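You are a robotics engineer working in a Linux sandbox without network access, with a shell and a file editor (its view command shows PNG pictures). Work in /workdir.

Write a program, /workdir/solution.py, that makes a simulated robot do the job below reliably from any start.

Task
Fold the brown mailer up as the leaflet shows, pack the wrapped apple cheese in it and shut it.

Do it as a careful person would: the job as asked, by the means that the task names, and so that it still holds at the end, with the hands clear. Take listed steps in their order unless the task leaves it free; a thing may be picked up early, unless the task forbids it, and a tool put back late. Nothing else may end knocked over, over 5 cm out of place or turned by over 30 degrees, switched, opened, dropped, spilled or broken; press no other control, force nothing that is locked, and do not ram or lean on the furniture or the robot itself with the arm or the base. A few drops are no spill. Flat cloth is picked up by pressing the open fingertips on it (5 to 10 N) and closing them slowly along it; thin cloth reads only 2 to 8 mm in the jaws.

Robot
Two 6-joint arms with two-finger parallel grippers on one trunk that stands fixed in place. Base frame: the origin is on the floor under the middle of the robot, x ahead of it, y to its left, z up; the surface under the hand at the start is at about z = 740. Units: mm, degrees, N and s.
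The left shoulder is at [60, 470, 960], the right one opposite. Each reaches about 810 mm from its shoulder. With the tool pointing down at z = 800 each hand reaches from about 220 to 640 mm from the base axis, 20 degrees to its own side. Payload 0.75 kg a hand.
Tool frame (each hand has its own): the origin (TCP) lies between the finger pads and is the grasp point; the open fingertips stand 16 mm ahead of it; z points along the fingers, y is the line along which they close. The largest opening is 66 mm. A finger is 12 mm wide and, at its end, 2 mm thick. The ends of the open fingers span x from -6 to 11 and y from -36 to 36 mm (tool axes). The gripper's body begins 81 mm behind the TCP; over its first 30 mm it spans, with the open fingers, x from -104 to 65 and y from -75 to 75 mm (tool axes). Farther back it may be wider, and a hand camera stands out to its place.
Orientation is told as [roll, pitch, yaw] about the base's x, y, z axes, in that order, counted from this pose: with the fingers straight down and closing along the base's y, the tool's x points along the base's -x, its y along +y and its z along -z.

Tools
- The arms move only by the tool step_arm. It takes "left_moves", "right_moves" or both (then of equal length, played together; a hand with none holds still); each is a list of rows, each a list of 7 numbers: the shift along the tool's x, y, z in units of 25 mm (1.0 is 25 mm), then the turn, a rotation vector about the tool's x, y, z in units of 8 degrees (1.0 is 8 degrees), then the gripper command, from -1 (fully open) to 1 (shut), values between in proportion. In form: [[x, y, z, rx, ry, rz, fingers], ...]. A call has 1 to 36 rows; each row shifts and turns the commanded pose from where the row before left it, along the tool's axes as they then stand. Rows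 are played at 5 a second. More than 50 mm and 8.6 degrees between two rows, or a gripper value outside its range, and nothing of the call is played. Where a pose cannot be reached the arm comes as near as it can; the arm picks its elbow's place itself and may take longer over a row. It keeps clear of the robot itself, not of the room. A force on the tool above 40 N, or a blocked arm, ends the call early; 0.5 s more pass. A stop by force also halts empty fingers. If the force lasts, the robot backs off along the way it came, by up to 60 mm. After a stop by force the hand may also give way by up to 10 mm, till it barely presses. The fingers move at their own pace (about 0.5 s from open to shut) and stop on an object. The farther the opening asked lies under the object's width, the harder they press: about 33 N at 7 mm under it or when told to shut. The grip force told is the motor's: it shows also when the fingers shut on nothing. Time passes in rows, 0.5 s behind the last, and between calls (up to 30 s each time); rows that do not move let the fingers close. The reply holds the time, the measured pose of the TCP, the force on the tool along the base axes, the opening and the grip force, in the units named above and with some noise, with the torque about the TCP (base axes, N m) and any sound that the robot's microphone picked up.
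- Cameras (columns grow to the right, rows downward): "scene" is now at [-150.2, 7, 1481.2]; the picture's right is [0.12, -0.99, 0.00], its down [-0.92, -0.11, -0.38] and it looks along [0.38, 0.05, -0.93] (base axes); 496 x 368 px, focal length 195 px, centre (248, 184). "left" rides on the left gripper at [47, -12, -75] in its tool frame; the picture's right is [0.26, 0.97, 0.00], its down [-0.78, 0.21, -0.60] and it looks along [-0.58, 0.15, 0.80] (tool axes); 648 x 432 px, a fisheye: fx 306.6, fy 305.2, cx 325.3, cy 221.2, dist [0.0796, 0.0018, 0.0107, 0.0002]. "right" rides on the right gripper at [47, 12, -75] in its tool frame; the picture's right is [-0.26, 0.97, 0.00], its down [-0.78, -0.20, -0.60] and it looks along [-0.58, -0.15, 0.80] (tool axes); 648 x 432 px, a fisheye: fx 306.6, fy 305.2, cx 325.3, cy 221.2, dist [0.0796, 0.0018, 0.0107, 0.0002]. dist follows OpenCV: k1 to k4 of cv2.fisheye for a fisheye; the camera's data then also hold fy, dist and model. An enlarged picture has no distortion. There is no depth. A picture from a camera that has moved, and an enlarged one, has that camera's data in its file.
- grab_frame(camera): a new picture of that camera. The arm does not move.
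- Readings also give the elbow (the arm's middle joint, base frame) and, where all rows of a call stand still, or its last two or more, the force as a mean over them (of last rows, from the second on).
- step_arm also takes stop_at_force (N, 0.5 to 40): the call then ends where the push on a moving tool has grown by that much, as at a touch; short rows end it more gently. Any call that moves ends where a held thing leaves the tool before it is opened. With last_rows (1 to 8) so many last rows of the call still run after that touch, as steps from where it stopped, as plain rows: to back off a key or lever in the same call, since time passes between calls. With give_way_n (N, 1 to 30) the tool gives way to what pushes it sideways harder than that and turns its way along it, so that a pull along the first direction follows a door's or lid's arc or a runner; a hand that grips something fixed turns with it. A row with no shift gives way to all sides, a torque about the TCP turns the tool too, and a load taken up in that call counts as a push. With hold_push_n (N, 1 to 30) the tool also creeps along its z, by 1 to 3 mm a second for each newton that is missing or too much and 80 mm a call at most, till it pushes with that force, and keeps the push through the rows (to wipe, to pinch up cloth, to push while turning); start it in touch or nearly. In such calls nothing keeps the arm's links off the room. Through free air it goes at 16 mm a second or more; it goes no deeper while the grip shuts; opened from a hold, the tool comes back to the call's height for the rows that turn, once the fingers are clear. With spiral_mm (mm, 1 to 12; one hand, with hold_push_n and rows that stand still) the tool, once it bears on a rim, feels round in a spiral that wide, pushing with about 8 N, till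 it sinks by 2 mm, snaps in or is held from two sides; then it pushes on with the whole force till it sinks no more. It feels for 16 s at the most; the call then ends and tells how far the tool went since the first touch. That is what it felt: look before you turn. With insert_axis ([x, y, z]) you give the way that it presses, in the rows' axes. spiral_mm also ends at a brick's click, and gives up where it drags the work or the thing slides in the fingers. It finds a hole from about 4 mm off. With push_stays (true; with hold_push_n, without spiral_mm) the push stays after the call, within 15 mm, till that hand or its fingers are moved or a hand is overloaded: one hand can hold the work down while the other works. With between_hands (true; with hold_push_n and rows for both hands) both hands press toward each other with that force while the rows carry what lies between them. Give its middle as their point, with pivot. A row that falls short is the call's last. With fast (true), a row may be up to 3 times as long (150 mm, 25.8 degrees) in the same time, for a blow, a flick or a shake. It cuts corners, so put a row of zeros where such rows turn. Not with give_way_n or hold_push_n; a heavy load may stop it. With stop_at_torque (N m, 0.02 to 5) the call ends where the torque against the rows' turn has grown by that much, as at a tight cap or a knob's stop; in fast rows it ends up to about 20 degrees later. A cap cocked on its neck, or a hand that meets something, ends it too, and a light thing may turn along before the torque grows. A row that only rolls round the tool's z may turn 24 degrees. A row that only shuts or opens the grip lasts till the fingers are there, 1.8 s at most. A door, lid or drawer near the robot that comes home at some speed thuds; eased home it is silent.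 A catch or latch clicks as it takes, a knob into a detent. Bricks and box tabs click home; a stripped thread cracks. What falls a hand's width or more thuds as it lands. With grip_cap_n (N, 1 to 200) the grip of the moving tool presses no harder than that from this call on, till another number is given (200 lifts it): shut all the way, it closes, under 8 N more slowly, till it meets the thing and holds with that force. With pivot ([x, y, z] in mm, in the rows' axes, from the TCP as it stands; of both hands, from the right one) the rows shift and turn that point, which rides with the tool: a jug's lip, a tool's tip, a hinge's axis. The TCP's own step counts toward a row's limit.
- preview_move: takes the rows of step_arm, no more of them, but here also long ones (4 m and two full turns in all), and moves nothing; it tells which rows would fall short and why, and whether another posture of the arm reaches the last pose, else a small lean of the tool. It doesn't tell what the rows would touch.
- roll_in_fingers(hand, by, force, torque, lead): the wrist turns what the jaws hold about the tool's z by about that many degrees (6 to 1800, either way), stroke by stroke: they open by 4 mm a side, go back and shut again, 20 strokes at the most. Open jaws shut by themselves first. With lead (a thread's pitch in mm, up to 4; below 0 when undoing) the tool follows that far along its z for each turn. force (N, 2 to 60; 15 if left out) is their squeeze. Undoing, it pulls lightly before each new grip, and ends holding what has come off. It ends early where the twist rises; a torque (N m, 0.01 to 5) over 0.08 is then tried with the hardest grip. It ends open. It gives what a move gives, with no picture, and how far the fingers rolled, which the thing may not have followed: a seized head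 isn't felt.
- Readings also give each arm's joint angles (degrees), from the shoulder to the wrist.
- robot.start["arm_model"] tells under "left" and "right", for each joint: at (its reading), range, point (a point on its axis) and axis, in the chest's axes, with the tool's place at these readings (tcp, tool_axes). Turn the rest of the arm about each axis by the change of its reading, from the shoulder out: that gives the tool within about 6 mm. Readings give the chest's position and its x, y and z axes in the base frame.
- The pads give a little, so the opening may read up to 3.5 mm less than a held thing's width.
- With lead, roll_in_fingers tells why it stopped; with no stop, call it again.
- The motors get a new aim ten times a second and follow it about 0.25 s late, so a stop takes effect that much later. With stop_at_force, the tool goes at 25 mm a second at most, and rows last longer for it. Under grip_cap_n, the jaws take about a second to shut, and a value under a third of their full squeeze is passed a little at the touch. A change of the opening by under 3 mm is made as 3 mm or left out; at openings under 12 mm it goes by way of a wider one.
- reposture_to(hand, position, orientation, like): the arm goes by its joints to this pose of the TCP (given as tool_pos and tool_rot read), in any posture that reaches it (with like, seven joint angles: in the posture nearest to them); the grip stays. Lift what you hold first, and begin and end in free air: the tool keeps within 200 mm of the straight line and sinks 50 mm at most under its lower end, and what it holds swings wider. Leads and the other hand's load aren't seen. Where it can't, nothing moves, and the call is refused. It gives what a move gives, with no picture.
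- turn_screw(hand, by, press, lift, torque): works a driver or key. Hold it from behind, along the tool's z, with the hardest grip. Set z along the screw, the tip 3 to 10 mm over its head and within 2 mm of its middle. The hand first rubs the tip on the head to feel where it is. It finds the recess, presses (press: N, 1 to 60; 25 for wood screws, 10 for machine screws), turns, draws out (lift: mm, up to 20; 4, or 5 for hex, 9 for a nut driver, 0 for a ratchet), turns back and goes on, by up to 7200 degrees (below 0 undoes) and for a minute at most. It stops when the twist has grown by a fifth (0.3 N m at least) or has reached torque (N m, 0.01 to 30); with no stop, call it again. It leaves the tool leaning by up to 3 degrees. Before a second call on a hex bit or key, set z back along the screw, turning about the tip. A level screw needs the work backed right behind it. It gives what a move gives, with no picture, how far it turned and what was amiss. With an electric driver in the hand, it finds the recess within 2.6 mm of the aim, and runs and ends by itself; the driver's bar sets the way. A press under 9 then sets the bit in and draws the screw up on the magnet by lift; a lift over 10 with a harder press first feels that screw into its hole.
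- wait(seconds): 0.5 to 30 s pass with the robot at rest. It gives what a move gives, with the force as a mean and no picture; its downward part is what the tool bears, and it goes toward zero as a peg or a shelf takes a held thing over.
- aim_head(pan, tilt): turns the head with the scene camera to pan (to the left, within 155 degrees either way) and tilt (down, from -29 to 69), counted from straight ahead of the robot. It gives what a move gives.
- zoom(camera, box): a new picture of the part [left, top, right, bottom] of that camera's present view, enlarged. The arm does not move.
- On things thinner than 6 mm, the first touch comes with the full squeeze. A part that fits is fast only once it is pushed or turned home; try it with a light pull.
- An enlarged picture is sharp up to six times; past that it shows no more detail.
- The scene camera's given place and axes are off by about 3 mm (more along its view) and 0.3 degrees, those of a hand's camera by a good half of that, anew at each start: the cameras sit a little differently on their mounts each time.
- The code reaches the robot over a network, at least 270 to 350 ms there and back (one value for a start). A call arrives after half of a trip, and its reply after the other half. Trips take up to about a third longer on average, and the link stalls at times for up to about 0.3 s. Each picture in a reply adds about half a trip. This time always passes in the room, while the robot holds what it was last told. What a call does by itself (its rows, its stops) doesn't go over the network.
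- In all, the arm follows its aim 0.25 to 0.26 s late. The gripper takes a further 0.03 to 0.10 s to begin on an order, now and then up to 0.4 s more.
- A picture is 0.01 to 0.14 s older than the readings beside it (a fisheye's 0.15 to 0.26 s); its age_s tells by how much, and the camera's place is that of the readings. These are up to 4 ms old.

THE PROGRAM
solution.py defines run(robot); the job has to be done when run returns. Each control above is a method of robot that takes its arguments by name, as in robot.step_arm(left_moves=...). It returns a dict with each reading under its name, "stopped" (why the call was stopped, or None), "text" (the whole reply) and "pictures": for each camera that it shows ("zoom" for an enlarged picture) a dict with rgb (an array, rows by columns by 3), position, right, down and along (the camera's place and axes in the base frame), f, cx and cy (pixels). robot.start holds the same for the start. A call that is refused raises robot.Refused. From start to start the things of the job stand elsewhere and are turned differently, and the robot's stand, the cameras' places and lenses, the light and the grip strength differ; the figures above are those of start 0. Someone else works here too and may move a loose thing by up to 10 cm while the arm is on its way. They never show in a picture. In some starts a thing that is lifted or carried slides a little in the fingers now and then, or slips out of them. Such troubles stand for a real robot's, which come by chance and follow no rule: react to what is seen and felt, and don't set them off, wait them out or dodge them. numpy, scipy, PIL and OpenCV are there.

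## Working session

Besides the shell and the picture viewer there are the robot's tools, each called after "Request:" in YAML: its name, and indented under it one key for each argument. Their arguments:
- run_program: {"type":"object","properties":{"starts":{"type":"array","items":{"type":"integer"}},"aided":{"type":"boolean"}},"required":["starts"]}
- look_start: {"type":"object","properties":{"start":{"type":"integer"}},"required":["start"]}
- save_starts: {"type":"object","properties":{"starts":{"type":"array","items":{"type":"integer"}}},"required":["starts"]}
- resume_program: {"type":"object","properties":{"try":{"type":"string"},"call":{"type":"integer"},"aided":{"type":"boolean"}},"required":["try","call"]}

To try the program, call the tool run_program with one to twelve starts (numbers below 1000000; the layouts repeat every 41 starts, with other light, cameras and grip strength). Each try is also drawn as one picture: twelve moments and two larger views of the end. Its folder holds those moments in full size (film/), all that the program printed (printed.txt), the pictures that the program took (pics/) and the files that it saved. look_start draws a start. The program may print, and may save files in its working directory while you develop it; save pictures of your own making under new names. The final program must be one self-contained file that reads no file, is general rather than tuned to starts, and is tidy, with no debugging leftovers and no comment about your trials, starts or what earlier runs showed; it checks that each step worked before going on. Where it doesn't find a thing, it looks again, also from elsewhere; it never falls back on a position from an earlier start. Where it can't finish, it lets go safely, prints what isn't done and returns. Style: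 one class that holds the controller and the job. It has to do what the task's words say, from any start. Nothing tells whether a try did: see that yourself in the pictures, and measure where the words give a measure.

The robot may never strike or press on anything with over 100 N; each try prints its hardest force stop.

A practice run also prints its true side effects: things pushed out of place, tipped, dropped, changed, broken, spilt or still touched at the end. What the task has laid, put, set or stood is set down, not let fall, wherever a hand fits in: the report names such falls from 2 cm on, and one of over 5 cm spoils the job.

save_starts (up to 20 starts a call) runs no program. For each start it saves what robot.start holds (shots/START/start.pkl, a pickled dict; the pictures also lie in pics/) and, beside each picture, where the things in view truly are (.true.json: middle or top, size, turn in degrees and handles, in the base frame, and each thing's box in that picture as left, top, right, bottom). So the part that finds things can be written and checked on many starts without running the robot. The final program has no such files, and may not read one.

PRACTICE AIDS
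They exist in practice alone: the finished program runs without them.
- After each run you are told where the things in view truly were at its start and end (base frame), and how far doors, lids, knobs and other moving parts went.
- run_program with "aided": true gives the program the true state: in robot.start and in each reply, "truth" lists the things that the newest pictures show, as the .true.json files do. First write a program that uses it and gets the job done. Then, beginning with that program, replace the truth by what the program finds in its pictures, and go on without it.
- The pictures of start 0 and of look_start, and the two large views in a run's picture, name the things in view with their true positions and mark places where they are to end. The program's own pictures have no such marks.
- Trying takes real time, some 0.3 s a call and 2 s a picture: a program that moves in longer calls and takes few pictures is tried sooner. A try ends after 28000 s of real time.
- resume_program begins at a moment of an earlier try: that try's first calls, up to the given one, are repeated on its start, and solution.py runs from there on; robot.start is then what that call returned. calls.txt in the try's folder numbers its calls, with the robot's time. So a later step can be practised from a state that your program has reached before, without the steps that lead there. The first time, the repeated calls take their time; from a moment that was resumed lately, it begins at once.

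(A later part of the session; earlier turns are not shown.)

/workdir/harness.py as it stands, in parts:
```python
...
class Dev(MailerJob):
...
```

```bash
cd /workdir; sed -n 1060,1330p core.py
```

```text
        if min(map(len, self.sightings.values())) < 4:
            raise Stopped('the hands could not be calibrated')
        ahead = max(self.true_pose(side)[0][0] - self.read_pose(side)[0][0] for side in HAND)
        self.work_place = {'x': WORK_X + max(ahead, -4), 'y': 0.0, 'heading': 0.0}
        self.stand_by()

    # ------------------------------------------------------------ folding

    def angle(self, name, side=None):
        return self.mailer.get(f'{HAND[side]} {name}' if side else name, 0)

    def expect(self, side=None, **angles):
        """Notes the angles that a step should have left; the next look starts from them."""
        self.mailer = {**self.mailer, **{f'{HAND[side]} {name}' if side else name: angles[name] for name in angles}}

    def stand_by(self, *sides):
        self.move({side: [self.at(side, *STANDBY, OPEN, free=True)] for side in sides or HAND}, pace=45)

    def recover(self):
        """After a stop: lets go, draws both hands back and up, and makes their commands known again."""
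        for side in HAND:
            with suppress(Stopped):
                self.reposture(side, *self.read_pose(side))
            width = self.read(side, 'width')
            self.opening[side] = min(width + 14, OPEN) if width > 1 else 0
        self.play({side: [(self.joints[side], self.opening[side], self.load[side])] for side in HAND}, rest=3, grip_cap_n=200)
        for side in sorted(HAND, key=lambda side: -self.true_pose(side)[0][2]):
            for height, back in ((9, 3), (3, 25), (0, 30), (35, 0), (35, 0), (35, 0)):
                with suppress(Stopped):
                    if self.true_pose(side)[0][2] < TABLE + (220 if back else 150):
                        self.lift(side, height=height, back=back)
            goal = self.idle(side)
            self.reposture(side, goal['point'], goal['axes'])

    def hold(self, side, point, dip, opening, force=18):
        """Holds the mailer down with two fingertips."""
        axes = aim(-90, dip)
        self.move({side: [self.at(side, (point[0], point[1] + 40, 85), axes, opening, free=True),
                          self.at(side, (*point, 25), axes, opening)]}, pace=40)
        self.press({side: point}, {side: axes}, force, opening)

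    def let_go(self, side):
        self.lift(side, height=30)
        point = self.fingertip(side)
        self.move({side: [self.at(side, point + vec(0, 30, 50), aim(-90, 55), self.opening[side]),
                          self.at(side, *STANDBY, OPEN, free=True)]}, pace=40)

    def crease(self, side, heel, outward, upright, angle=45):
        """Lifts a flat flap: one fingertip presses by its crease, the other grips its edge, and the hand tips over."""
        outward = vec(*outward, 0)
        finger = -int(np.sign(upright[:, 1] @ outward))

        def tipped(by):
            return turn(*by * np.cross(outward, (0, 0, 1))) @ upright

        def tip_over(*angles):
            width = self.read(side, 'width')
            self.move({side: [{**self.at(side, heel, tipped(by), width, finger, (0, 0, -17)), 'opening': 0}
                              for by in angles]}, pace=10)

        self.move({side: [self.at(side, (*heel, 70), tipped(-1.9), OPEN, finger, free=True)]}, pace=40)
        self.press({side: heel}, {side: tipped(-1.9)}, 17, OPEN, finger)
        self.note_crease([side], finger)
        self.squeeze([side], 0, 10)
        heel = self.fingertip(side, finger)
        self.note_crease([side], finger)
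        tip_over(-1.9, -1.9, -1.2, -0.7, 0, 1, 3, 7)
        self.note_crease([side], finger)
        if self.read(side, 'width') > 52:
            while angle > 30 and not self.reaches(side, self.at(side, heel, tipped(angle + 3), 57, finger)):
                angle -= 2
            tip_over(20, angle, angle, angle)
            self.note_crease([side], finger, True)
            tip_over(20)
        self.squeeze([side], OPEN)
        self.lift(side, height=70)
        self.stand_by(side)

    def note_crease(self, *a): pass

    def crease_inner_wall(self, side):
        self.crease(side, (0, 169), (0, 1), aim(0, 90))

    def crease_back_ear(self):
        self.crease(LEFT, (88, 92), (0, 1), aim(0, 83))

    def crease_front_wall(self):
        self.crease(LEFT, (-64, 76), (-1, 0), aim(-90, 90))

    def behind_lid(self, side, angle, inset=72):
        axes = aim(np.interp(angle, (45, 90, 150), (-90, -110, -100)), np.interp(angle, (45, 100, 150), (18, 16, 36)),
                   np.interp(angle, (45, 100), (-35, 0)))
        return self.against(side, 'lid', (np.interp(angle, (70, 130), (150, 138)), inset), {'back': angle}, axes)

    def swing_back_wall(self, side, peak, last, push, dwell=2):
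        first = self.angle('back') - 12
        self.move({side: [{**self.behind_lid(side, first + 5, 190), 'free': True}, self.behind_lid(side, first, 160)]}, pace=40)
        self.move({side: [self.behind_lid(side, first, 112), self.behind_lid(side, first + 10)]}, pace=12)
        self.swing(side, lambda angle: self.behind_lid(side, angle), first + 10, peak, last, push, dwell)
        self.move({side: [self.behind_lid(side, last - 16), self.behind_lid(side, last - 16, 180)]})
        self.stand_by(side)

    def note_peak(self, side=LEFT): pass

    def raise_back_wall(self):
        """Takes the left back ear by its faces, lifts the back wall by it and leaves the ear straight."""
        def grip(wall, ear, opening=0, back=0):
            angles = {'back': wall, 'left back ear': ear}
            return self.by_faces(LEFT, 'left back ear', (97, 122), angles, aim(-128, 0, -90), opening, back)

        def under(*point):
            return self.at(LEFT, point, aim(-115, 30, -90), OPEN, 1)

        self.hold(RIGHT, (-24, 20), 52, 50)
        self.move({LEFT: [{**under(114, 175, 45), 'free': True}, under(112, 166, 9)]}, pace=35)
        self.settle(LEFT)
        self.move({LEFT: [under(106, 148, 8), under(97, 122, 8), grip(0, 39, 8)]}, pace=8)
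        self.squeeze([LEFT], 0)
        self.move({LEFT: [grip(wall, np.interp(wall, (20, 90), (39, 8))) for wall in np.linspace(0, 90, 12)]}, pace=12, rest=20)
        self.note_peak(LEFT)
        self.move({LEFT: [grip(*angles) for angles in ((88, -5), (80, -18), (68, -18), (54, -5))]}, pace=14)
        self.squeeze([LEFT], 20)
        self.move({LEFT: [grip(54, -5, 20, 60)]})
        self.expect(LEFT, **{'back ear': 0})
        self.stand_by(LEFT)
        self.let_go(RIGHT)

    def overbend_back_wall(self):
        self.hold(RIGHT, (-12, 152), 46, 62, 24)
        self.swing_back_wall(LEFT, 156, 88, 6, 20)
        self.let_go(RIGHT)

    def behind_front_wall(self, angle, gap=0):
        """The outer finger's pad on the front wall's edge or, once the wall leans in, its tip on the wall's face."""
        axes = aim(-87, 62, 180)
        if angle >= 90:
            return self.against(LEFT, 'front', (-113.5, 68), {'front': angle}, axes, OPEN, 1, gap)
        edge = spot('front', (-124.5, 68, -HALF), {'front': angle})
        return self.at(LEFT, vec(edge[0] - gap, 68, max(edge[2] - 11, 6)), axes, OPEN, 1)

    def overbend_front_wall(self):
        self.hold(RIGHT, (41, -5), 52, 22)
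        first = self.angle('front')
        start = self.behind_front_wall(first, 9)
        self.move({LEFT: [{**start, 'point': start['point'] + vec(0, 30, 70), 'free': True}, start]}, pace=35)
        self.settle(LEFT)
        self.move({LEFT: [{**self.behind_front_wall(first), 'force': vec(4, 0, 0)}]}, pace=6)
        self.note_peak(LEFT)
        self.swing(LEFT, self.behind_front_wall, first, 164, 84, 7, 20, vec(4, 0, 0))
        self.move({LEFT: [self.behind_front_wall(80, 10)]})
        self.lift(LEFT, height=60)
        self.stand_by(LEFT)
        self.let_go(RIGHT)

    def shift_mailer(self):
        """Draws the part-folded mailer to its place, by its flat side walls or by the tops of standing ones."""
        points, axes = {}, self.sliding_axes(HAND)
        for side in HAND:
            if self.wall_stands(side):
                points[side], axes[side] = self.hold_on_wall(side, 12), WALL_TOP_AXES
            else:
                ahead = np.clip(300 - self.mailer['x'] + 2.3 * side * self.mailer['heading'], 0, 30)
                point = ahead, 132 if self.angle('outer', side) < 10 else 70
                self.move({side: [self.at(side, (*point, 110), axes[side], free=True), self.at(side, (*point, 28), axes[side])]}, pace=40)
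                points.update(self.press({side: point}, axes, 10))
        self.slide(points, axes, [self.due_place()])
        self.stand_by()

    def swing(self, side, pose, first, peak, last, push, dwell=1.5, bias=0):
        """Bends a panel: the hand follows pose(angle) to the peak, or till it meets too much force, and eases back."""
        def stroke(start, end):
            way = []
            for angle in np.linspace(start, end, 2 + int(abs(end - start) / 7)):
                goal, ahead = pose(angle), pose(angle + 1)['tip']
                share = np.clip((angle - min(first, last) if end > start else angle - last) / (peak - last), 0, 1)
                along = (ahead - goal['tip']) / np.linalg.norm(ahead - goal['tip'])
                way.append({**goal, 'force': share * push * along + (1 - share) * bias * (end > start), 'angle': angle})
            return way[1:]

        way = stroke(first, peak)
        while way:
            count = len(way) - 4 if len(way) < 8 else 4
            part, way = way[:max(count, 1)], way[max(count, 1):]
            self.move({side: part}, pace=12)
            self.note_crease([side], 1)
            if np.linalg.norm(self.read(side, 'contact_force')) > 23:
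                break
        self.call('wait', seconds=dwell)
        self.note_peak(side)
        self.move({side: stroke(part[-1]['angle'], min(last, part[-1]['angle'] - 25))}, pace=16)

    def against(self, side, panel, point, angles, axes, opening=0, finger=0, gap=0):
        """A waypoint that lays a fingertip on the outer face of a panel, at a point of the flat blank."""
        middle = spot(panel, (*point, 0), angles)
        normal = spot(panel, (*point, -1), angles) - middle
        return self.at(side, middle + normal * (HALF + gap + abs(normal @ axes) @ (6, 1.5, 0)), axes, opening, finger)

    def behind_ear(self, side, wall, angle, gap=0):
        ear, end = f'left {wall} ear', 1 if wall == 'back' else -1
        azimuth = np.interp(angle, (0, 70, 150), (-108, -82, -64)) if wall == 'back' else -75
        angles = {wall: np.interp(angle, (0, 40, 135), (self.angle(wall), 90, 84 if wall == 'back' else 98)), ear: angle}
        height = 78 + np.clip(self.angle('inner', side) - 15, 0, 18)
        return self.against(side, ear, (end * height, 137), angles, aim(azimuth, np.interp(angle, (20, 75), (39, 45)), -90), gap=gap)

    def fold_ear(self, side, wall):
        first = self.angle(f'{wall} ear', side)
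        start = self.behind_ear(side, wall, first, 22)
        self.move({side: [{**start, 'point': start['point'] - 65 * start['axes'][:, 2], 'free': True}, start]}, pace=35)
        self.swing(side, lambda angle: self.behind_ear(side, wall, angle), first - 12, 156 if wall == 'back' else 132, 70, 3, 3)
        self.move({side: [self.at(side, (0, 175, 60), aim(-85, 45, -90))]})

    def fold_ears(self, side):
        self.hold(-side, (-8, 112), 54, 50)
        for wall in ('back', 'front'):
            if self.angle(f'{wall} ear', side) < 68:
                self.fold_ear(side, wall)
        self.stand_by(side)
        self.let_go(-side)

    def under_side_wall(self, side, angle, gap=0):
        angles = {'left outer': angle, 'left inner': self.angle('inner', side) + angle / 8}
        return self.against(side, 'left inner', (-10, 212), angles, aim(-90, 30 + angle / 15, -90), OPEN, 1, gap)

    def raise_side_wall(self, side):
        first = self.angle('outer', side)
        if first < 8:
            way = [self.at(side, point, aim(-90, 30, -90), OPEN, 1) for point in ((-10, 250, 40), (-10, 245, 8))]
        else:
            way = [self.under_side_wall(side, first, gap) for gap in (30, 12)]
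        self.move({side: [{**way[0], 'free': True}, way[1]]}, pace=35)
        self.settle(side)
        self.swing(side, lambda angle: self.under_side_wall(side, angle), first - 2, 90, 36, 2)

    def crease_wall_top(self, side):
        """Takes the side wall by its faces down to its top crease and overbends that crease."""
        def grip(outer, dip, opening=0, back=0, press=0):
            axes = aim(-90, dip, 90)
            point = spot('left outer', (-16, 161.4, 0), {'left outer': outer}) - back * axes[:, 2]
            return self.at(side, point, axes, opening, force=(0, 0, -press))

        self.move({side: [self.at(side, (-16, 235, 125), aim(-90, 45, -90), OPEN), {**grip(42, 76, 56, 90), 'free': True}]}, pace=40)
        self.move({side: [grip(46, 76, 56, 12)]})
        self.settle(side)
        self.move({side: [grip(46, 76, 50, -0.7), grip(46, 76, 14, -0.7)]}, pace=10, rest=2)
        self.squeeze([side], 0, 7)
        self.squeeze([side], 0)
        self.note_peak(side)
        self.move({side: [grip(36, 90, 0, -1), grip(20, 108, 0, 0, 2), grip(10, 122, 0, 0, 4)]}, pace=12, rest=12)
        self.note_peak(side)
        self.move({side: [grip(38, 110, 0, 3)]}, pace=12)
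        self.squeeze([side], 24)
        self.move({side: [grip(38, 110, 24, 100), self.at(side, (-16, 215, 150), aim(-90, 80, 90), 24)]}, pace=35)

    def over_side_wall(self, side, outer, rolled, gap=0):
        """The upper fingertip on the inner wall, the lower one backing the outer wall."""
        top = np.interp(rolled, (20, 75, 130, 180), (0, 55, 85, 90))
        dip = np.interp(outer + rolled, (150, 185, 220, 239, 246, 254, 269), (37, 60, 77, 88, 95, 95, 91))
        angles = {'left outer': outer, 'left top': top, 'left inner': rolled - top}
        axes = aim(-90, dip, -90, WALL_LEAN)
        point = WALL_GRIP, np.interp(outer + rolled, (105, 158, 195), (197, 206, 215))
        behind = spot('left outer', (0, 120, -3), angles)
        normal = behind - spot('left outer', (0, 120, -2), angles)
        opening = (behind - spot('left inner', (*point, -2.5), angles)) @ normal / (axes[:, 1] @ normal)
        opening += np.interp(outer, (65, 82), (25, 0))
        return self.against(side, 'left inner', point, angles, axes, np.clip(opening, 0, OPEN), -1, gap)

    def astride(self, side, height, opening, press=0):
        return self.at(side, (WALL_GRIP, 93, height), aim(-90, 90, -90, WALL_LEAN), opening, force=(0, 0, -press))

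    def roll_side_wall(self, side):
        def roll(first, last):
```

```bash
cd /workdir; sed -n 1330,1600p core.py; cat harness.py
```

```text
        def roll(first, last):
            self.move({side: [self.over_side_wall(side, np.interp(angle, (90, 150), (84, 89)), angle)
                              for angle in np.linspace(first, last, 2 + int((last - first) / 7))]}, pace=10)
            self.note_peak(side)

        outer, rolled = self.angle('outer', side), self.angle('top', side) + self.angle('inner', side)
        start = self.over_side_wall(side, outer, rolled, 30)
        self.move({side: [{**start, 'point': start['point'] + vec(0, 30 * side, 55), 'free': True}, start]}, pace=35)
        self.move({side: [self.over_side_wall(side, angle, rolled, gap)
                          for angle, gap in zip(np.linspace(outer, 84, 7), (4, 3, 2, 1, 0, 0, 0))]}, pace=14)
        roll(rolled, 130)
        self.leave_inside(-side)
        roll(130, 172)

    def latch_side_wall(self, side, clicks):
        """Squeezes the wall shut low down, then rubs its inner half down until the tabs click into their slots."""
        self.move({side: [self.astride(side, 22, 32)]}, pace=8)
        for height, grip, push in ((12, 10, 17), (16, 10, 21), (20, 14, 23)):
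            self.move({side: [self.astride(side, height, 28)]}, pace=8)
            self.settle(side)
            self.squeeze([side], 0, 200)
            self.note_peak(side)
            self.squeeze([side], 0, grip)
            self.move({side: [self.astride(side, 9, 0, push)]}, rest=3)
            self.move({side: [self.astride(side, self.fingertip(side)[2] + 1, 0)]})
            self.squeeze([side], 24)
            self.note_peak(side)
            if self.clicks > clicks:
                self.latched.add(side)
                self.expect(side, outer=90, top=81, inner=99)
                break
        self.lift(side, height=90)

    def leave_inside(self, side):
        self.lift(side, height=3)
        self.move({side: [self.at(side, point, aim(-90, 77, 90)) for point in ((-17, 50, 85), (-17, 170, 110))]}, pace=35)

    def fold_side_wall(self, side):
        """Stands a side wall up, rolls it over the ears and latches it, from wherever an earlier attempt left it."""
        clicks = self.clicks
        if not self.wall_stands(side):
            self.hold_inside(-side)
            if self.angle('top', side) < 30:
                self.raise_side_wall(side)
                self.crease_wall_top(side)
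                self.find_mailer([f'{HAND[side]} {name}' for name in ('outer', 'top', 'inner')])
                if self.angle('top', side) < 30:
                    raise Stopped('the top of the wall is not creased')
            self.roll_side_wall(side)
        else:
            self.move({side: [{**self.astride(side, 130, 36), 'free': True}, self.astride(side, 70, 36)]}, pace=35)
        self.latch_side_wall(side, clicks)
        self.stand_by()

    def hold_inside(self, side):
        axes = aim(-90, 77, 90)
        self.move({side: [self.at(side, (-14, 120, 120), axes, free=True), self.at(side, (-17, 32, 85), axes)]}, pace=40)
        self.press({side: (-17, 32)}, {side: axes}, 18)

    # ------------------------------------------------------------ packing and shutting

    def pack_cheese(self):
        """Carries the cheese low to the box, lifts it over the side wall and sets it down inside."""
        grip = self.grasp_cheese()
        level = turn(0, 0, -90) @ grip
        tilted = turn(0, -9, 0) @ level

        def holding(x, y, height, axes):
            return self.at(RIGHT, (x, y, CHEESE_HOLD + height), axes, force=(0, 0, 2.5))

        x, y, _ = self.fingertip(RIGHT)
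        taken = turn(0, 0, self.mailer['heading'] - self.cheese['heading']) @ grip
        self.move({RIGHT: [holding(x, y, 14, taken), holding(x, max(y, 255), 14, taken), holding(-14, 255, 14, level),
                           holding(-14, 215, 14, level)]}, pace=20, carrying=True)
        try:
            self.move({RIGHT: [holding(-14, 200, 88, tilted), holding(-14, 0, 88, tilted), holding(-1, 0, 60, tilted),
                               holding(0, 0, 20, tilted)]}, pace=20, carrying=True)
        except Stopped:
            if self.holds_cheese():
                self.reposture(RIGHT, *self.read_pose(RIGHT))
                self.move({RIGHT: [holding(*self.fingertip(RIGHT)[:2], 100, tilted), holding(-14, 215, 100, tilted),
                                   holding(-14, 215, 2, level)]}, pace=15)
            raise
        self.note_peak(RIGHT)
        self.move({RIGHT: [self.at(RIGHT, (0, 0, CHEESE_HOLD + 3), tilted)]}, pace=5, rest=2)
        self.note_peak(RIGHT)
        self.squeeze([RIGHT], 63, GENTLE)
        self.move({RIGHT: [self.at(RIGHT, point, tilted, 63) for point in ((-4, 0, 45), (-16, 0, 100), (-16, 190, 125))]})
        self.squeeze([RIGHT], OPEN)
        self.stand_by(RIGHT)

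    def by_faces(self, side, panel, point, angles, axes, opening=0, back=0):
        """A waypoint with a panel between the fingers; the fingertips' point and the axes are those in the flat blank."""
        frame, origin = panel_frame(panel, angles)
        return self.at(side, frame @ (vec(*point, 0) - back * axes[:, 2]) + origin, frame @ axes, opening)

    def fold_wings(self):
        """Takes a wing in each hand, turns both in and leads them into the box, which half shuts the lid."""
        def both(lid, share, opening=0, back=0):
            return {side: [self.by_faces(side, 'left wing', (205, 121), {'back': self.angle('back'), 'lid': one, 'left wing': (
                part * 90 + (1 - part) * self.angle('wing', side))}, aim(-170, 0, -90), opening, back)
                for one, part in np.broadcast(lid, share)] for side in HAND}

        lid = self.angle('lid')
        self.move({side: [{**way[0], 'free': True}] for side, way in both(lid, 0, 40, 75).items()}, pace=35)
        self.move(both(lid, 0, 40, 36))
        self.settle(*HAND)
        self.move(both(lid, 0, 40), pace=14)
        self.squeeze(HAND, 0)
        self.note_peak(LEFT)
        self.move(both(np.linspace(lid, min(lid, 8), 10), np.linspace(0, 1, 10)), pace=12)
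        self.move(both(np.linspace(min(lid, 8), 61, 12), 1), pace=10, rest=10)
        self.note_peak(LEFT)
        self.squeeze(HAND, 16)
        self.move(both(60, 0.98, 16, 48), pace=14)
        self.move({side: [self.at(side, (-70, 170, 110), aim(0, 40), 16), self.at(side, (-50, 210, 130), aim(0, 70), 16)]
                   for side in HAND}, pace=35)
        self.stand_by()

    def crease_tuck(self):
        """Takes the tuck flap by its faces, from the side, and bends it down."""
        def grip(lid, tuck, opening=0, back=0):
            angles = {'back': self.angle('back'), 'lid': lid, 'tuck': tuck}
            return self.by_faces(LEFT, 'tuck', (280, 67), angles, aim(-90, 0, 90), opening, back)

        first = self.angle('lid'), self.angle('tuck')
        self.move({LEFT: [{**grip(*first, 40, 110), 'free': True}, grip(*first, 40, 40)]}, pace=35)
        self.settle(LEFT)
        self.move({LEFT: [grip(*first, 40)]}, pace=14)
        self.squeeze([LEFT], 0)
        self.note_peak(LEFT)
        self.move({LEFT: [grip(*angles) for angles in np.linspace(first, (42, 94), 10)]}, pace=12, rest=12)
        self.note_peak(LEFT)
        self.move({LEFT: [grip(*angles) for angles in np.linspace((42, 94), (36, 52), 5)]}, pace=12)
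        self.squeeze([LEFT], 16)
        self.move({LEFT: [grip(36, 52, 16, 70)]})
        self.expect(lid=38, tuck=48)

    def over_lid(self, lid, tuck, gap=0, press=0):
        """One fingertip on the lid and the other on the tuck flap, astride their crease."""
        angles = {'back': self.angle('back'), 'lid': lid, 'tuck': tuck}
        upper = spot('lid', (226, 32, -HALF - 4 - gap), angles)
        lower = spot('tuck', (np.interp(lid, (56, 70), (283, 272)), 32, -HALF - 5 - gap), angles)
        span = upper - lower
        axes = turn(0, -np.degrees(np.arctan2(span[2], span[0])), 0) @ aim(-90, 30, 180)
        return self.at(LEFT, (upper + lower) / 2, turn(0, 0, -8) @ axes, min(np.linalg.norm(span), OPEN),
                       force=(np.interp(tuck, (60, 115), (0, 3)), 0, -press))

    def hold_on_wall(self, side, force):
        """Holds the box down with shut fingertips on top of its side wall; tells where they stand."""
        def on_wall(inset, height, press=0):
            return self.at(side, (-5, inset, height), WALL_TOP_AXES, force=(0, 0, -press))

        self.move({side: [{**on_wall(135, 105), 'free': True}]}, pace=35)
        for inset in (93.5, 91):
            self.move({side: [on_wall(inset + 8, 84), on_wall(inset, 75)]}, pace=14)
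            self.settle(side, within=1.2)
            self.move({side: [on_wall(inset, 68, 6), on_wall(inset, 68, force)]}, pace=4)
            if self.fingertip(side)[2] > 61:
                return self.fingertip(side)
        raise Stopped('the box is not held')

    def shut_lid(self):
        """Bends the tuck flap in behind the front wall and presses the lid home."""
        def follow(start, end, press, **options):
            self.move({LEFT: [self.over_lid(*angles, press=press) for angles in np.linspace(start, end, 6)]}, pace=8, **options)
            self.note_crease([RIGHT], 0)
            self.note_peak(LEFT)

        lid, tuck = self.angle('lid'), min(self.angle('tuck'), 48)
        start = self.over_lid(lid, tuck, 12) if lid < 62 else self.over_lid(77, 0, 16)
        self.hold_on_wall(RIGHT, 17)
        self.move({LEFT: [{**start, 'point': start['point'] - 50 * start['axes'][:, 2], 'free': True}, start]}, pace=35)
        self.settle(LEFT)
        if lid < 62:
            follow((lid, tuck), (54, 60), 0)
            follow((54, 60), (54, 121), 1)
            follow((54, 121), (70, 120), 3)
            follow((70, 90), (77, 0), 5)
        follow((77, 0), (93, 0), 9, rest=10)
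        self.lift(*HAND, height=50)
        self.stand_by()

    # ------------------------------------------------------------ the order of the work

    def rolled(self, side):
        return self.angle('top', side) + self.angle('inner', side)

    def wall_stands(self, side):
        return self.angle('outer', side) > 80 and self.rolled(side) > 160

    def due_place(self):
        return FLAT_PLACE if self.angle('back') < 24 else self.work_place

    def out_of_place(self):
        place = self.due_place()
        off = self.mailer['x'] - place['x'], self.mailer['y'] - place['y'], self.mailer['heading']
        return max(-off[0] / 12, off[0] / 18, abs(off[1]) / 24, abs(off[2]) / 6) > self.slack

    def next_step(self):
        """The step that is due, judged by what was last seen, with its arguments; None once the job is done."""
        if not self.waiting:
            return 'get_ready',
        angle, wings = self.angle, min(self.angle('wing', side) for side in HAND)
        open_sides = [side for side in (RIGHT, LEFT) if not self.wall_stands(side)
                      or side not in self.latched and self.attempts['fold_side_wall', side] < 2]
        if not self.packed and self.cheese['x'] < 545 and distance(self.cheese, self.waiting) > 35:
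            return 'clear_cheese',
        if not self.work_place:
            return ('place_blank',) if self.out_of_place() else ('calibrate',)
        if self.out_of_place() and not 25 < wings < 75:
            return 'shift_mailer',
        for side in open_sides:
            if angle('outer', side) + self.rolled(side) < 9:
                return 'crease_inner_wall', side
        if angle('back') < 24:
            return ('raise_back_wall',) if angle('back ear', LEFT) + 0.8 * angle('back') > 11 else ('crease_back_ear',)
        if angle('back') < 55 and angle('front') < 85 - 4 * self.attempts['overbend_front_wall',]:
            return ('overbend_front_wall',) if angle('front') > 11 else ('crease_front_wall',)
        if not self.attempts['fold_ears', LEFT] and angle('back') < 88 - 5 * self.attempts['overbend_back_wall',]:
            return 'overbend_back_wall',
        for side in open_sides[::-1]:
            if angle('outer', side) < 10 and min(angle('front ear', side), angle('back ear', side)) < 68:
                return 'fold_ears', side
        if open_sides:
            return 'fold_side_wall', open_sides[0]
        if not self.packed:
            return 'pack_cheese',
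        if wings < 75:
            return 'fold_wings',
        if angle('tuck') < (32 if angle('lid') < 62 else 72):
            return 'crease_tuck',
        return ('shut_lid',) if angle('back') + angle('lid') < 177 else None

    def do(self, name, *arguments):
        """Does one step, comes clear if it is cut short, and looks at what it has left."""
        self.slack = 1
        try:
            getattr(self, name)(*arguments)
        except Stopped as problem:
            self.slack = 0.5 if 'reach' in str(problem) else 1
            print(f"{name.replace('_', ' ')} was cut short: {problem}")
            self.recover()
        if self.work_place:
            self.look()

    def run(self):
        try:
            while step := self.next_step():
                self.attempts[step] += 1
                if self.attempts[step] > (9 if step[0] == 'shift_mailer' else 4):
                    raise Stopped('it failed again and again')
                self.do(*step)
        except Stopped as problem:
            with suppress(Stopped):
                self.recover()
            print(f"Not done: {step[0].replace('_', ' ')} and all that follows it ({problem}).")
        else:
            print('The mailer is folded and shut, with the cheese in it.')


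def run(robot):
    MailerJob(robot).run()
import sys,pickle,glob,builtins,traceback,time
import numpy as np, core
from core import *
np.set_printoptions(precision=1,suppress=True,linewidth=200)
_f=[]
def log(*a):
    if not _f: _f.append(open('log.txt','w'))
    builtins.print(*[f'{x:.1f}' if isinstance(x,(float,np.floating)) else {k:round(float(v),1) if isinstance(v,(float,np.floating)) else v for k,v in x.items()} if isinstance(x,dict) else x for x in a],file=_f[0],flush=True)
core.print=log
class Dev(MailerJob):
    def __init__(s,robot,run=None):
        s.n=0; s.truth={}; s.rec=[]
        if run is None: super().__init__(robot)
        else:
            snaps=[pickle.load(open(f,'rb')) for f in glob.glob(f'/workdir/runs/{run}/snap*.pkl')]
            sn=min(snaps,key=lambda x:abs(x['readings']['time_s']-robot.start.get('time_s',x['readings']['time_s'])))
            s.__dict__.update(sn); s.robot=robot; s.rec=[]; s.until=None; log('resumed at call',s.n,s.readings['time_s'],robot.start.get('time_s'))
        s.note(robot.start)
    def note(s,r):
        for t in r.get('truth') or []: s.truth[t['name'].replace('brown mailer','').strip() or 'base']=t
    def call(s,tool,**a):
        s.n+=1; r=super().call(tool,**a); s.note(r)
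        if tool=='zoom': s.last_zoom=r['pictures']['zoom']
        if tool in('step_arm','reposture_to'):
            extra=[l[:170] for l in r['text'].split('\n') if l.strip() and not l.startswith(('left_','right_','time_s','chest','head pan','truth')) and 'joints allow' not in l and 'stops so far' not in l]
            if r['stopped'] or extra: log('   !',s.n,r['stopped'] or extra)
        return r
    def snap(s,name):
        s.call('wait',seconds=0.5)
        d={k:v for k,v in s.__dict__.items() if k not in('robot','rec')}; d['readings']={k:v for k,v in s.readings.items() if k!='pictures'}
        pickle.dump(d,open(f'snap{s.n}.pkl','wb')); log(f'== {name}: call {s.n} t {s.readings["time_s"]}',*[s.mailer[k] for k in('x','y','heading')])
    def sight(s,side):
        b=s.true_pose(side); ok=super().sight(side); a=s.true_pose(side)
        ok and len(s.sightings[side])>1 or log('sight',HAND[side],ok,a[0]-b[0],s.calibration[side]); return ok
    def say(s,side,finger=0,*more):
        m=s.true_pose(side,s.joints[side])[0]
        log(s.n,HAND[side][0],'tip',s.fingertip(side,finger),'err',s.true_pose(side)[0]-m,'F',s.read(side,'contact_force'),'w',s.read(side,'width'),*more)
    def shot(s,P=(20,0,40),size=420):
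        v=s.zoom(to_world(s.mailer,vec(*P)),size); s.angles(); return v
    def angles(s):
        b=s.truth.get('base')
        if b: log('   ang',s.n,{k.replace(' wall','').replace('left ','L').replace('right ','R'):round(t['now']) for k,t in s.truth.items() if 'now' in t and abs(t['now'])>1.5 and 'switch' not in k}.__repr__().replace("'",''),b['centre'],b['yaw']+90,b['tilt'])
    def true_state(s):
        b=s.truth['base']; m={'x':b['centre'][0],'y':b['centre'][1],'heading':b['yaw']+90}
        for k,t in s.truth.items():
            if 'now' in t and 'switch' not in k: m[k.replace('wall top','top').replace(' wall','').replace('lid wing','wing').replace(' flap','')]=t['now']
        return m
    verbose=False
    def note_crease(s,sides,f,shot=False):
        for side in sides: s.say(side,f,s.fingertip(side,-f),s.read(side,'grip_force'))
        if shot and s.verbose: s.shot(size=600)
    def note_peak(s,side=LEFT):
        s.say(side,1,s.fingertip(side,-1))
        if s.verbose: s.shot(size=600)
    def note_seen(s,*a):
        if a[0]=='mailer':
            if a[1]<60: log('  seen',*a)
        elif a[0]=='press':
            if a[2]>29 or a[2]<a[1]: log('  press',a[1],round(a[2]))
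        elif a[0]=='hand' or a[1]<50 or a[2]<55 or s.cheese is None or distance(a[3],s.cheese)>5: log('  seen',*a)
    def closeup(s,side,P,half=90):
        v=s.hand_view(side)[0]; c=np.clip(project(v,to_world(s.mailer,vec(*P))),(half,half*.67),(648-half,432-half*.67))
        s.call('zoom',camera=HAND[side],box=[int(x) for x in np.r_[c-(half,half*.67),c+(half,half*.67)]])
    def find_mailer(s,*a):
        prev=s.mailer
        try: return super().find_mailer(*a)
        finally:
            if 'base' in s.truth:
                s.angles(); m=s.true_state(); pickle.dump((s.last_zoom,s.scene_error,prev,m,a[0],list(a[1:])),open(f'look{s.n}.pkl','wb'))
                if not hasattr(s,'bias'): s.bias={k:s.mailer[k]-m[k] for k in'xy'}
                m={**m,**{k:m[k]+s.bias[k] for k in'xy'}}
                bad={k:f'{m.get(k,0):.0f}>{v:.0f}' for k,v in s.mailer.items() if abs(v-m.get(k,0))>(3 if k in('x','y') else 1.5 if k=='heading' else 12 if 'wing' in k or 'ear' in k or 'top' in k or 'inner' in k else 6) and not('ear' in k and m.get(k.split()[0]+' outer',0)>84)}
                if bad: log('   MISREAD',s.n,bad)
            else: log('   saw',s.n,{k.replace('left ','L').replace('right ','R'):round(v) for k,v in s.mailer.items() if abs(v)>3}.__repr__().replace("'",''))
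    def do(s,name,*a):
        log('>>',name,*a[:1])
        super().do(name,*a); s.snap(name)
        if s.until==name: raise SystemExit
    until=None; step=do
def guard(f):
    def run(robot):
        try: f(robot)
        except SystemExit: pass
        except Exception: log(traceback.format_exc()[-900:])
    return run
```

```bash
cd /workdir; cat > solution.py <<'E'
import sys; sys.path.insert(0,'/workdir')
from harness import *
@guard
def run(robot): Dev(robot).run()
E
cp solution.py dev_solution.py
cat > w.sh <<'E'
sh v.sh ${1:--} 110 | grep -v '^get_ready\|^place_blank\|^calibrate:  | #' | sed -E 's/sight (left|right) True \[[^]]*\] \[[^]]*\];//; s/! [0-9]+ \[heard: click, click\];/CLICK/' | cut -c1-260
E
```

```text
(no output)
```

Request:
run_program:
  starts: [3,9,1,4]
  aided: true

```text
start 3: the program ran to its end; ended at 1232 s after 549 calls; force stops 0; side effects: none; picture: runs/071_start3/film.png
truly, at the start (base frame, mm): brown mailer middle [316.0, 167.0, 741.0], turned -109.0 degrees; wrapped apple cheese middle [363.0, -175.0, 756.0], turned -94.0 degrees; brown mailer inside top [320.0, 166.0, 743.0], turned -109.0 degrees; brown mailer left outer wall middle [358.0, 290.0, 741.0], turned to 0.0 degrees (shut 90.0, open 0.0); brown mailer left wall top middle [370.0, 323.0, 741.0], turned to 0.0 degrees (shut 90.0, open 0.0); brown mailer left inner wall middle [381.0, 356.0, 741.0], turned to 0.0 degrees (shut 90.0, open 0.0); brown mailer left back ear middle [443.0, 253.0, 741.0], turned to 0.0 degrees (shut 90.0, open 0.0); brown mailer left front ear middle [269.0, 313.0, 741.0], turned to -0.0 degrees (shut 90.0, open 0.0); brown mailer back wall middle [404.0, 137.0, 741.0], turned to -0.0 degrees (shut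 90.0, open 0.0); brown mailer left lid wing middle [527.0, 211.0, 741.0], turned to 0.0 degrees (shut 90.0, open 0.0); brown mailer front wall middle [228.0, 198.0, 741.0], turned to 0.0 degrees (shut 90.0, open 0.0); brown mailer right inner wall middle [251.0, -21.0, 741.0], turned to 0.0 degrees (shut 90.0, open 0.0); brown mailer right wall top middle [262.0, 12.0, 741.0], turned to 0.0 degrees (shut 90.0, open 0.0); brown mailer right outer wall middle [273.0, 45.0, 741.0], turned to 0.0 degrees (shut 90.0, open 0.0); brown mailer lid middle [490.0, 107.0, 741.0], turned to 0.0 degrees (shut 90.0, open 0.0); brown mailer right back ear middle [362.0, 22.0, 741.0], turned to 0.0 degrees (shut 90.0, open 0.0)
truly, at the end (base frame, mm): brown mailer middle [406.0, 1.0, 741.0], turned -89.0 degrees; brown mailer right wall top middle [408.0, -94.0, 805.0], turned to 81.6 degrees (shut 90.0, open 0.0); brown mailer left wall top middle [405.0, 96.0, 805.0], turned to 81.1 degrees (shut 90.0, open 0.0); brown mailer right outer wall middle [408.0, -97.0, 773.0], turned to 89.7 degrees (shut 90.0, open 0.0); brown mailer left outer wall middle [405.0, 100.0, 773.0], turned to 89.6 degrees (shut 90.0, open 0.0); brown mailer right inner wall middle [408.0, -91.0, 774.0], turned to 98.7 degrees (shut 90.0, open 0.0); brown mailer right front ear middle [373.0, -95.0, 772.0], turned to 89.6 degrees (shut 90.0, open 0.0); brown mailer left front ear middle [370.0, 96.0, 772.0], turned to 89.5 degrees (shut 90.0, open 0.0); brown mailer left inner wall middle [405.0, 93.0, 775.0], turned to 98.2 degrees (shut 90.0, open 0.0); brown mailer right lid wing middle [408.0, -87.0, 779.0], turned to 87.9 degrees (shut 90.0, open 0.0); brown mailer left back ear middle [438.0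, 97.0, 771.0], turned to 89.6 degrees (shut 90.0, open 0.0); brown mailer left lid wing middle [405.0, 88.0, 779.0], turned to 89.0 degrees (shut 90.0, open 0.0); brown mailer lid middle [407.0, 1.0, 802.0], turned to 91.0 degrees (shut 90.0, open 0.0); brown mailer tuck flap middle [347.0, 0.0, 772.0], turned to 88.6 degrees (shut 90.0, open 0.0); brown mailer back wall middle [467.0, 2.0, 773.0], turned to 91.2 degrees (shut 90.0, open 0.0); brown mailer front wall middle [344.0, 0.0, 773.0], turned to 89.2 degrees (shut 90.0, open 0.0)
truly, parts that move: brown mailer left outer wall turns from 90 (shut) to 0 (open) degrees: 0 at the start, -0.8 to 90.4 on the way, 89.6 at the end; brown mailer left wall top turns from 90 (shut) to 0 (open) degrees: 0 at the start, -3.8 to 103.9 on the way, 81.1 at the end; brown mailer left inner wall turns from 90 (shut) to 0 (open) degrees: 0 at the start, 0 to 107.2 on the way, 98.2 at the end; brown mailer left back ear turns from 90 (shut) to 0 (open) degrees: 0 at the start, -45.6 to 155.5 on the way, 89.6 at the end; brown mailer left front ear turns from 90 (shut) to 0 (open) degrees: -0 at the start, -63.4 to 145.1 on the way, 89.5 at the end; brown mailer back wall turns from 90 (shut) to 0 (open) degrees: -0 at the start, -0.1 to 152.5 on the way, 91.2 at the end; brown mailer left lid wing turns from 90 (shut) to 0 (open) degrees: 0 at the start, 0 to 89.2 on the way, 89 at the end; brown mailer front wall turns from 90 (shut) to 0 (open) degrees: 0 at the start, 0 to 157.6 on the way, 89.2 at the end

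start 9: the program ran to its end; ended at 582 s after 285 calls; force stops 0; side effects: none; picture: runs/071_start9/film.png
truly, at the start (base frame, mm): brown mailer middle [398.0, 308.0, 741.0], turned -79.0 degrees; wrapped apple cheese middle [420.0, -70.0, 756.0], turned -90.0 degrees; brown mailer inside top [402.0, 309.0, 743.0], turned -79.0 degrees; brown mailer right front ear middle [332.0, 170.0, 741.0], turned to -0.0 degrees (shut 90.0, open 0.0); brown mailer left outer wall middle [372.0, 435.0, 741.0], turned to 0.0 degrees (shut 90.0, open 0.0); brown mailer left front ear middle [284.0, 410.0, 741.0], turned to -0.0 degrees (shut 90.0, open 0.0); brown mailer left wall top middle [366.0, 470.0, 741.0], turned to 0.0 degrees (shut 90.0, open 0.0); brown mailer right inner wall middle [437.0, 113.0, 741.0], turned to 0.0 degrees (shut 90.0, open 0.0); brown mailer front wall middle [307.0, 290.0, 741.0], turned to 0.0 degrees (shut 90.0, open 0.0); brown mailer left inner wall middle [359.0, 503.0, 741.0], turned to 0.0 degrees (shut 90.0, open 0.0); brown mailer right wall top middle [431.0, 146.0, 741.0], turned to 0.0 degrees (shut 90.0, open 0.0); brown mailer left back ear middle [464.0, 446.0, 741.0], turned to 0.0 degrees (shut 90.0, open 0.0); brown mailer right outer wall middle [424.0, 181.0, 741.0], turned to 0.0 degrees (shut 90.0, open 0.0); brown mailer back wall middle [489.0, 326.0, 741.0], turned to -0.0 degrees (shut 90.0, open 0.0); brown mailer left lid wing middle [558.0, 453.0, 741.0], turned to 0.0 degrees (shut 90.0, open 0.0); brown mailer lid middle [579.0, 344.0, 741.0], turned to 0.0 degrees (shut 90.0, open 0.0)
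truly, at the end (base frame, mm): brown mailer middle [403.0, -4.0, 742.0], turned -90.0 degrees; wrapped apple cheese middle [583.0, -239.0, 756.0], turned -90.0 degrees; brown mailer inside top [407.0, -4.0, 743.0], turned -90.0 degrees; brown mailer right inner wall middle [403.0, -202.0, 751.0], turned to 16.5 degrees (shut 90.0, open 0.0); brown mailer left inner wall middle [404.0, 193.0, 752.0], turned to 19.9 degrees (shut 90.0, open 0.0); brown mailer right wall top middle [403.0, -169.0, 742.0], turned to 0.3 degrees (shut 90.0, open 0.0); brown mailer left wall top middle [403.0, 160.0, 742.0], turned to 0.2 degrees (shut 90.0, open 0.0); brown mailer right outer wall middle [403.0, -134.0, 741.0], turned to -0.0 degrees (shut 90.0, open 0.0); brown mailer left outer wall middle [403.0, 126.0, 742.0], turned to -0.0 degrees (shut 90.0, open 0.0); brown mailer right back ear middle [488.0, -127.0, 760.0], turned to 0.0 degrees (shut 90.0, open 0.0); brown mailer left back ear middle [488.0, 118.0, 761.0], turned to 1.9 degrees (shut 90.0, open 0.0); brown mailer right front ear middle [311.0, -127.0, 742.0], turned to 0.2 degrees (shut 90.0, open 0.0); brown mailer left front ear middle [312.0, 118.0, 742.0], turned to 0.5 degrees (shut 90.0, open 0.0); brown mailer right lid wing middle [563.0, -115.0, 817.0], turned to 0.0 degrees (shut 90.0, open 0.0); brown mailer left lid wing middle [563.0, 106.0, 817.0], turned to 0.1 degrees (shut 90.0, open 0.0); brown mailer back wall middle [490.0, -5.0, 761.0], turned to 37.7 degrees (shut 90.0, open 0.0)
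truly, parts that move: brown mailer right front ear turns from 90 (shut) to 0 (open) degrees: -0 at the start, -0 to 0.3 on the way, 0.2 at the end; brown mailer left outer wall turns from 90 (shut) to 0 (open) degrees: 0 at the start, 0 to 0.1 on the way, -0 at the end; brown mailer left front ear turns from 90 (shut) to 0 (open) degrees: -0 at the start, -0 to 0.5 on the way, 0.5 at the end; brown mailer left wall top turns from 90 (shut) to 0 (open) degrees: 0 at the start, -0.3 to 0.2 on the way, 0.2 at the end; brown mailer right inner wall turns from 90 (shut) to 0 (open) degrees: 0 at the start, 0 to 46.9 on the way, 16.5 at the end; brown mailer front wall turns from 90 (shut) to 0 (open) degrees: 0 at the start, 0 to 9 on the way, 0 at the end; brown mailer left inner wall turns from 90 (shut) to 0 (open) degrees: 0 at the start, 0 to 46.7 on the way, 19.9 at the end; brown mailer right wall top turns from 90 (shut) to 0 (open) degrees: 0 at the start, -2.9 to 0.5 on the way, 0.3 at the end

start 1: the program ran to its end; ended at 1218 s after 531 calls; force stops 0; side effects: none; picture: runs/071_start1/film.png
truly, at the start (base frame, mm): brown mailer middle [253.0, 213.0, 741.0], turned -107.0 degrees; wrapped apple cheese middle [320.0, -120.0, 756.0], turned -90.0 degrees; brown mailer inside top [256.0, 212.0, 743.0], turned -107.0 degrees; brown mailer right back ear middle [306.0, 70.0, 741.0], turned to 0.0 degrees (shut 90.0, open 0.0); brown mailer right inner wall middle [196.0, 23.0, 741.0], turned to 0.0 degrees (shut 90.0, open 0.0); brown mailer right wall top middle [206.0, 55.0, 741.0], turned to 0.0 degrees (shut 90.0, open 0.0); brown mailer right outer wall middle [215.0, 89.0, 741.0], turned to 0.0 degrees (shut 90.0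, open 0.0); brown mailer right lid wing middle [399.0, 55.0, 741.0], turned to 0.0 degrees (shut 90.0, open 0.0); brown mailer back wall middle [342.0, 187.0, 741.0], turned to -0.0 degrees (shut 90.0, open 0.0); brown mailer lid middle [429.0, 161.0, 741.0], turned to 0.0 degrees (shut 90.0, open 0.0); brown mailer left back ear middle [375.0, 305.0, 741.0], turned to 0.0 degrees (shut 90.0, open 0.0); brown mailer left inner wall middle [309.0, 404.0, 741.0], turned to 0.0 degrees (shut 90.0, open 0.0); brown mailer left wall top middle [300.0, 371.0, 741.0], turned to 0.0 degrees (shut 90.0, open 0.0); brown mailer left outer wall middle [290.0, 338.0, 741.0], turned to 0.0 degrees (shut 90.0, open 0.0); brown mailer left lid wing middle [462.0, 266.0, 741.0], turned to 0.0 degrees (shut 90.0, open 0.0); brown mailer front wall middle [164.0, 240.0, 741.0], turned to 0.0 degrees (shut 90.0, open 0.0)
truly, at the end (base frame, mm): brown mailer middle [396.0, -7.0, 741.0], turned -90.0 degrees; wrapped apple cheese middle [397.0, -7.0, 759.0], turned 1.0 degrees; brown mailer right wall top middle [395.0, -102.0, 805.0], turned to 80.5 degrees (shut 90.0, open 0.0); brown mailer left wall top middle [396.0, 89.0, 805.0], turned to 81.0 degrees (shut 90.0, open 0.0); brown mailer right outer wall middle [395.0, -105.0, 773.0], turned to 89.7 degrees (shut 90.0, open 0.0); brown mailer left outer wall middle [396.0, 92.0, 773.0], turned to 89.6 degrees (shut 90.0, open 0.0); brown mailer right inner wall middle [395.0, -98.0, 775.0], turned to 99.5 degrees (shut 90.0, open 0.0); brown mailer right front ear middle [361.0, -102.0, 772.0], turned to 89.6 degrees (shut 90.0, open 0.0); brown mailer left inner wall middle [396.0, 85.0, 775.0], turned to 98.3 degrees (shut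 90.0, open 0.0); brown mailer left front ear middle [362.0, 89.0, 772.0], turned to 89.5 degrees (shut 90.0, open 0.0); brown mailer right lid wing middle [396.0, -94.0, 779.0], turned to 88.4 degrees (shut 90.0, open 0.0); brown mailer left back ear middle [430.0, 88.0, 771.0], turned to 89.6 degrees (shut 90.0, open 0.0); brown mailer left lid wing middle [396.0, 81.0, 779.0], turned to 89.0 degrees (shut 90.0, open 0.0); brown mailer lid middle [396.0, -7.0, 802.0], turned to 91.0 degrees (shut 90.0, open 0.0); brown mailer tuck flap middle [337.0, -6.0, 772.0], turned to 88.6 degrees (shut 90.0, open 0.0); brown mailer back wall middle [457.0, -7.0, 773.0], turned to 91.2 degrees (shut 90.0, open 0.0)
truly, parts that move: brown mailer right back ear turns from 90 (shut) to 0 (open) degrees: 0 at the start, -45.6 to 154.9 on the way, 89.5 at the end; brown mailer right inner wall turns from 90 (shut) to 0 (open) degrees: 0 at the start, 0 to 109.8 on the way, 99.5 at the end; brown mailer right wall top turns from 90 (shut) to 0 (open) degrees: 0 at the start, -1.8 to 94.3 on the way, 80.5 at the end; brown mailer right outer wall turns from 90 (shut) to 0 (open) degrees: 0 at the start, -0.1 to 90.4 on the way, 89.7 at the end; brown mailer right lid wing turns from 90 (shut) to 0 (open) degrees: 0 at the start, 0 to 89.8 on the way, 88.4 at the end; brown mailer back wall turns from 90 (shut) to 0 (open) degrees: -0 at the start, -0 to 152.2 on the way, 91.2 at the end; brown mailer lid turns from 90 (shut) to 0 (open) degrees: 0 at the start, -4.1 to 91 on the way, 91 at the end; brown mailer left back ear turns from 90 (shut) to 0 (open) degrees: 0 at the start, -44.5 to 152.6 on the way, 89.6 at the end

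start 4: the program ran to its end; ended at 1220 s after 540 calls; force stops 2, the hardest at 40 N; side effects: none; picture: runs/071_start4/film.png
truly, at the start (base frame, mm): brown mailer middle [320.0, 169.0, 741.0], turned -82.0 degrees; wrapped apple cheese middle [331.0, -184.0, 756.0], turned -98.0 degrees; brown mailer inside top [324.0, 170.0, 743.0], turned -82.0 degrees; brown mailer right inner wall middle [348.0, -28.0, 741.0], turned to 0.0 degrees (shut 90.0, open 0.0); brown mailer right wall top middle [343.0, 6.0, 741.0], turned to 0.0 degrees (shut 90.0, open 0.0); brown mailer right outer wall middle [338.0, 41.0, 741.0], turned to 0.0 degrees (shut 90.0, open 0.0); brown mailer left back ear middle [394.0, 303.0, 741.0], turned to 0.0 degrees (shut 90.0, open 0.0); brown mailer left lid wing middle [488.0, 304.0, 741.0], turned to 0.0 degrees (shut 90.0, open 0.0); brown mailer right front ear middle [246.0, 35.0, 741.0], turned to -0.0 degrees (shut 90.0, open 0.0); brown mailer right back ear middle [428.0, 61.0, 741.0], turned to 0.0 degrees (shut 90.0, open 0.0); brown mailer left inner wall middle [292.0, 366.0, 741.0], turned to 0.0 degrees (shut 90.0, open 0.0); brown mailer left wall top middle [297.0, 333.0, 741.0], turned to 0.0 degrees (shut 90.0, open 0.0); brown mailer left outer wall middle [302.0, 298.0, 741.0], turned to 0.0 degrees (shut 90.0, open 0.0); brown mailer back wall middle [412.0, 182.0, 741.0], turned to -0.0 degrees (shut 90.0, open 0.0); brown mailer right lid wing middle [519.0, 86.0, 741.0], turned to 0.0 degrees (shut 90.0, open 0.0); brown mailer lid middle [503.0, 195.0, 741.0], turned to 0.0 degrees (shut 90.0, open 0.0)
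truly, at the end (base frame, mm): brown mailer middle [369.0, -33.0, 786.0], turned -76.0 degrees; wrapped apple cheese middle [595.0, -314.0, 756.0], turned -90.0 degrees; brown mailer right wall top middle [440.0, -157.0, 822.0], turned to 41.7 degrees (shut 90.0, open 0.0); brown mailer right outer wall middle [416.0, -143.0, 802.0], turned to 51.2 degrees (shut 90.0, open 0.0); brown mailer right front ear middle [391.0, -127.0, 836.0], turned to 86.3 degrees (shut 90.0, open 0.0); brown mailer left inner wall middle [330.0, 161.0, 795.0], turned to 19.5 degrees (shut 90.0, open 0.0); brown mailer right inner wall middle [442.0, -126.0, 830.0], turned to 69.8 degrees (shut 90.0, open 0.0); brown mailer left wall top middle [330.0, 127.0, 788.0], turned to -0.3 degrees (shut 90.0, open 0.0); brown mailer right back ear middle [446.0, -115.0, 780.0], turned to 83.5 degrees (shut 90.0, open 0.0); brown mailer left outer wall middle [338.0, 94.0, 787.0], turned to 1.1 degrees (shut 90.0, open 0.0); brown mailer left lid wing middle [494.0, 113.0, 764.0], turned to 1.1 degrees (shut 90.0, open 0.0); brown mailer left back ear middle [398.0, 74.0, 781.0], turned to 87.7 degrees (shut 90.0, open 0.0); brown mailer left front ear middle [344.0, 62.0, 837.0], turned to 83.2 degrees (shut 90.0, open 0.0); brown mailer front wall middle [348.0, -38.0, 855.0], turned to 82.5 degrees (shut 90.0, open 0.0); brown mailer right lid wing middle [548.0, -101.0, 762.0], turned to -0.0 degrees (shut 90.0, open 0.0); brown mailer back wall middle [437.0, -16.0, 758.0], turned to 78.1 degrees (shut 90.0, open 0.0)
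truly, parts that move: brown mailer right inner wall turns from 90 (shut) to 0 (open) degrees: 0 at the start, 0 to 119.7 on the way, 69.8 at the end; brown mailer right wall top turns from 90 (shut) to 0 (open) degrees: 0 at the start, -0.3 to 103.1 on the way, 41.7 at the end; brown mailer right outer wall turns from 90 (shut) to 0 (open) degrees: 0 at the start, -0.1 to 92.5 on the way, 51.2 at the end; brown mailer left back ear turns from 90 (shut) to 0 (open) degrees: 0 at the start, -43.5 to 151.9 on the way, 87.7 at the end; brown mailer left lid wing turns from 90 (shut) to 0 (open) degrees: 0 at the start, -9 to 3.4 on the way, 1.1 at the end; brown mailer right front ear turns from 90 (shut) to 0 (open) degrees: -0 at the start, -64.5 to 149 on the way, 86.3 at the end; brown mailer right back ear turns from 90 (shut) to 0 (open) degrees: 0 at the start, -43.9 to 150.2 on the way, 83.5 at the end; brown mailer left inner wall turns from 90 (shut) to 0 (open) degrees: 0 at the start, 0 to 47 on the way, 19.5 at the end
```

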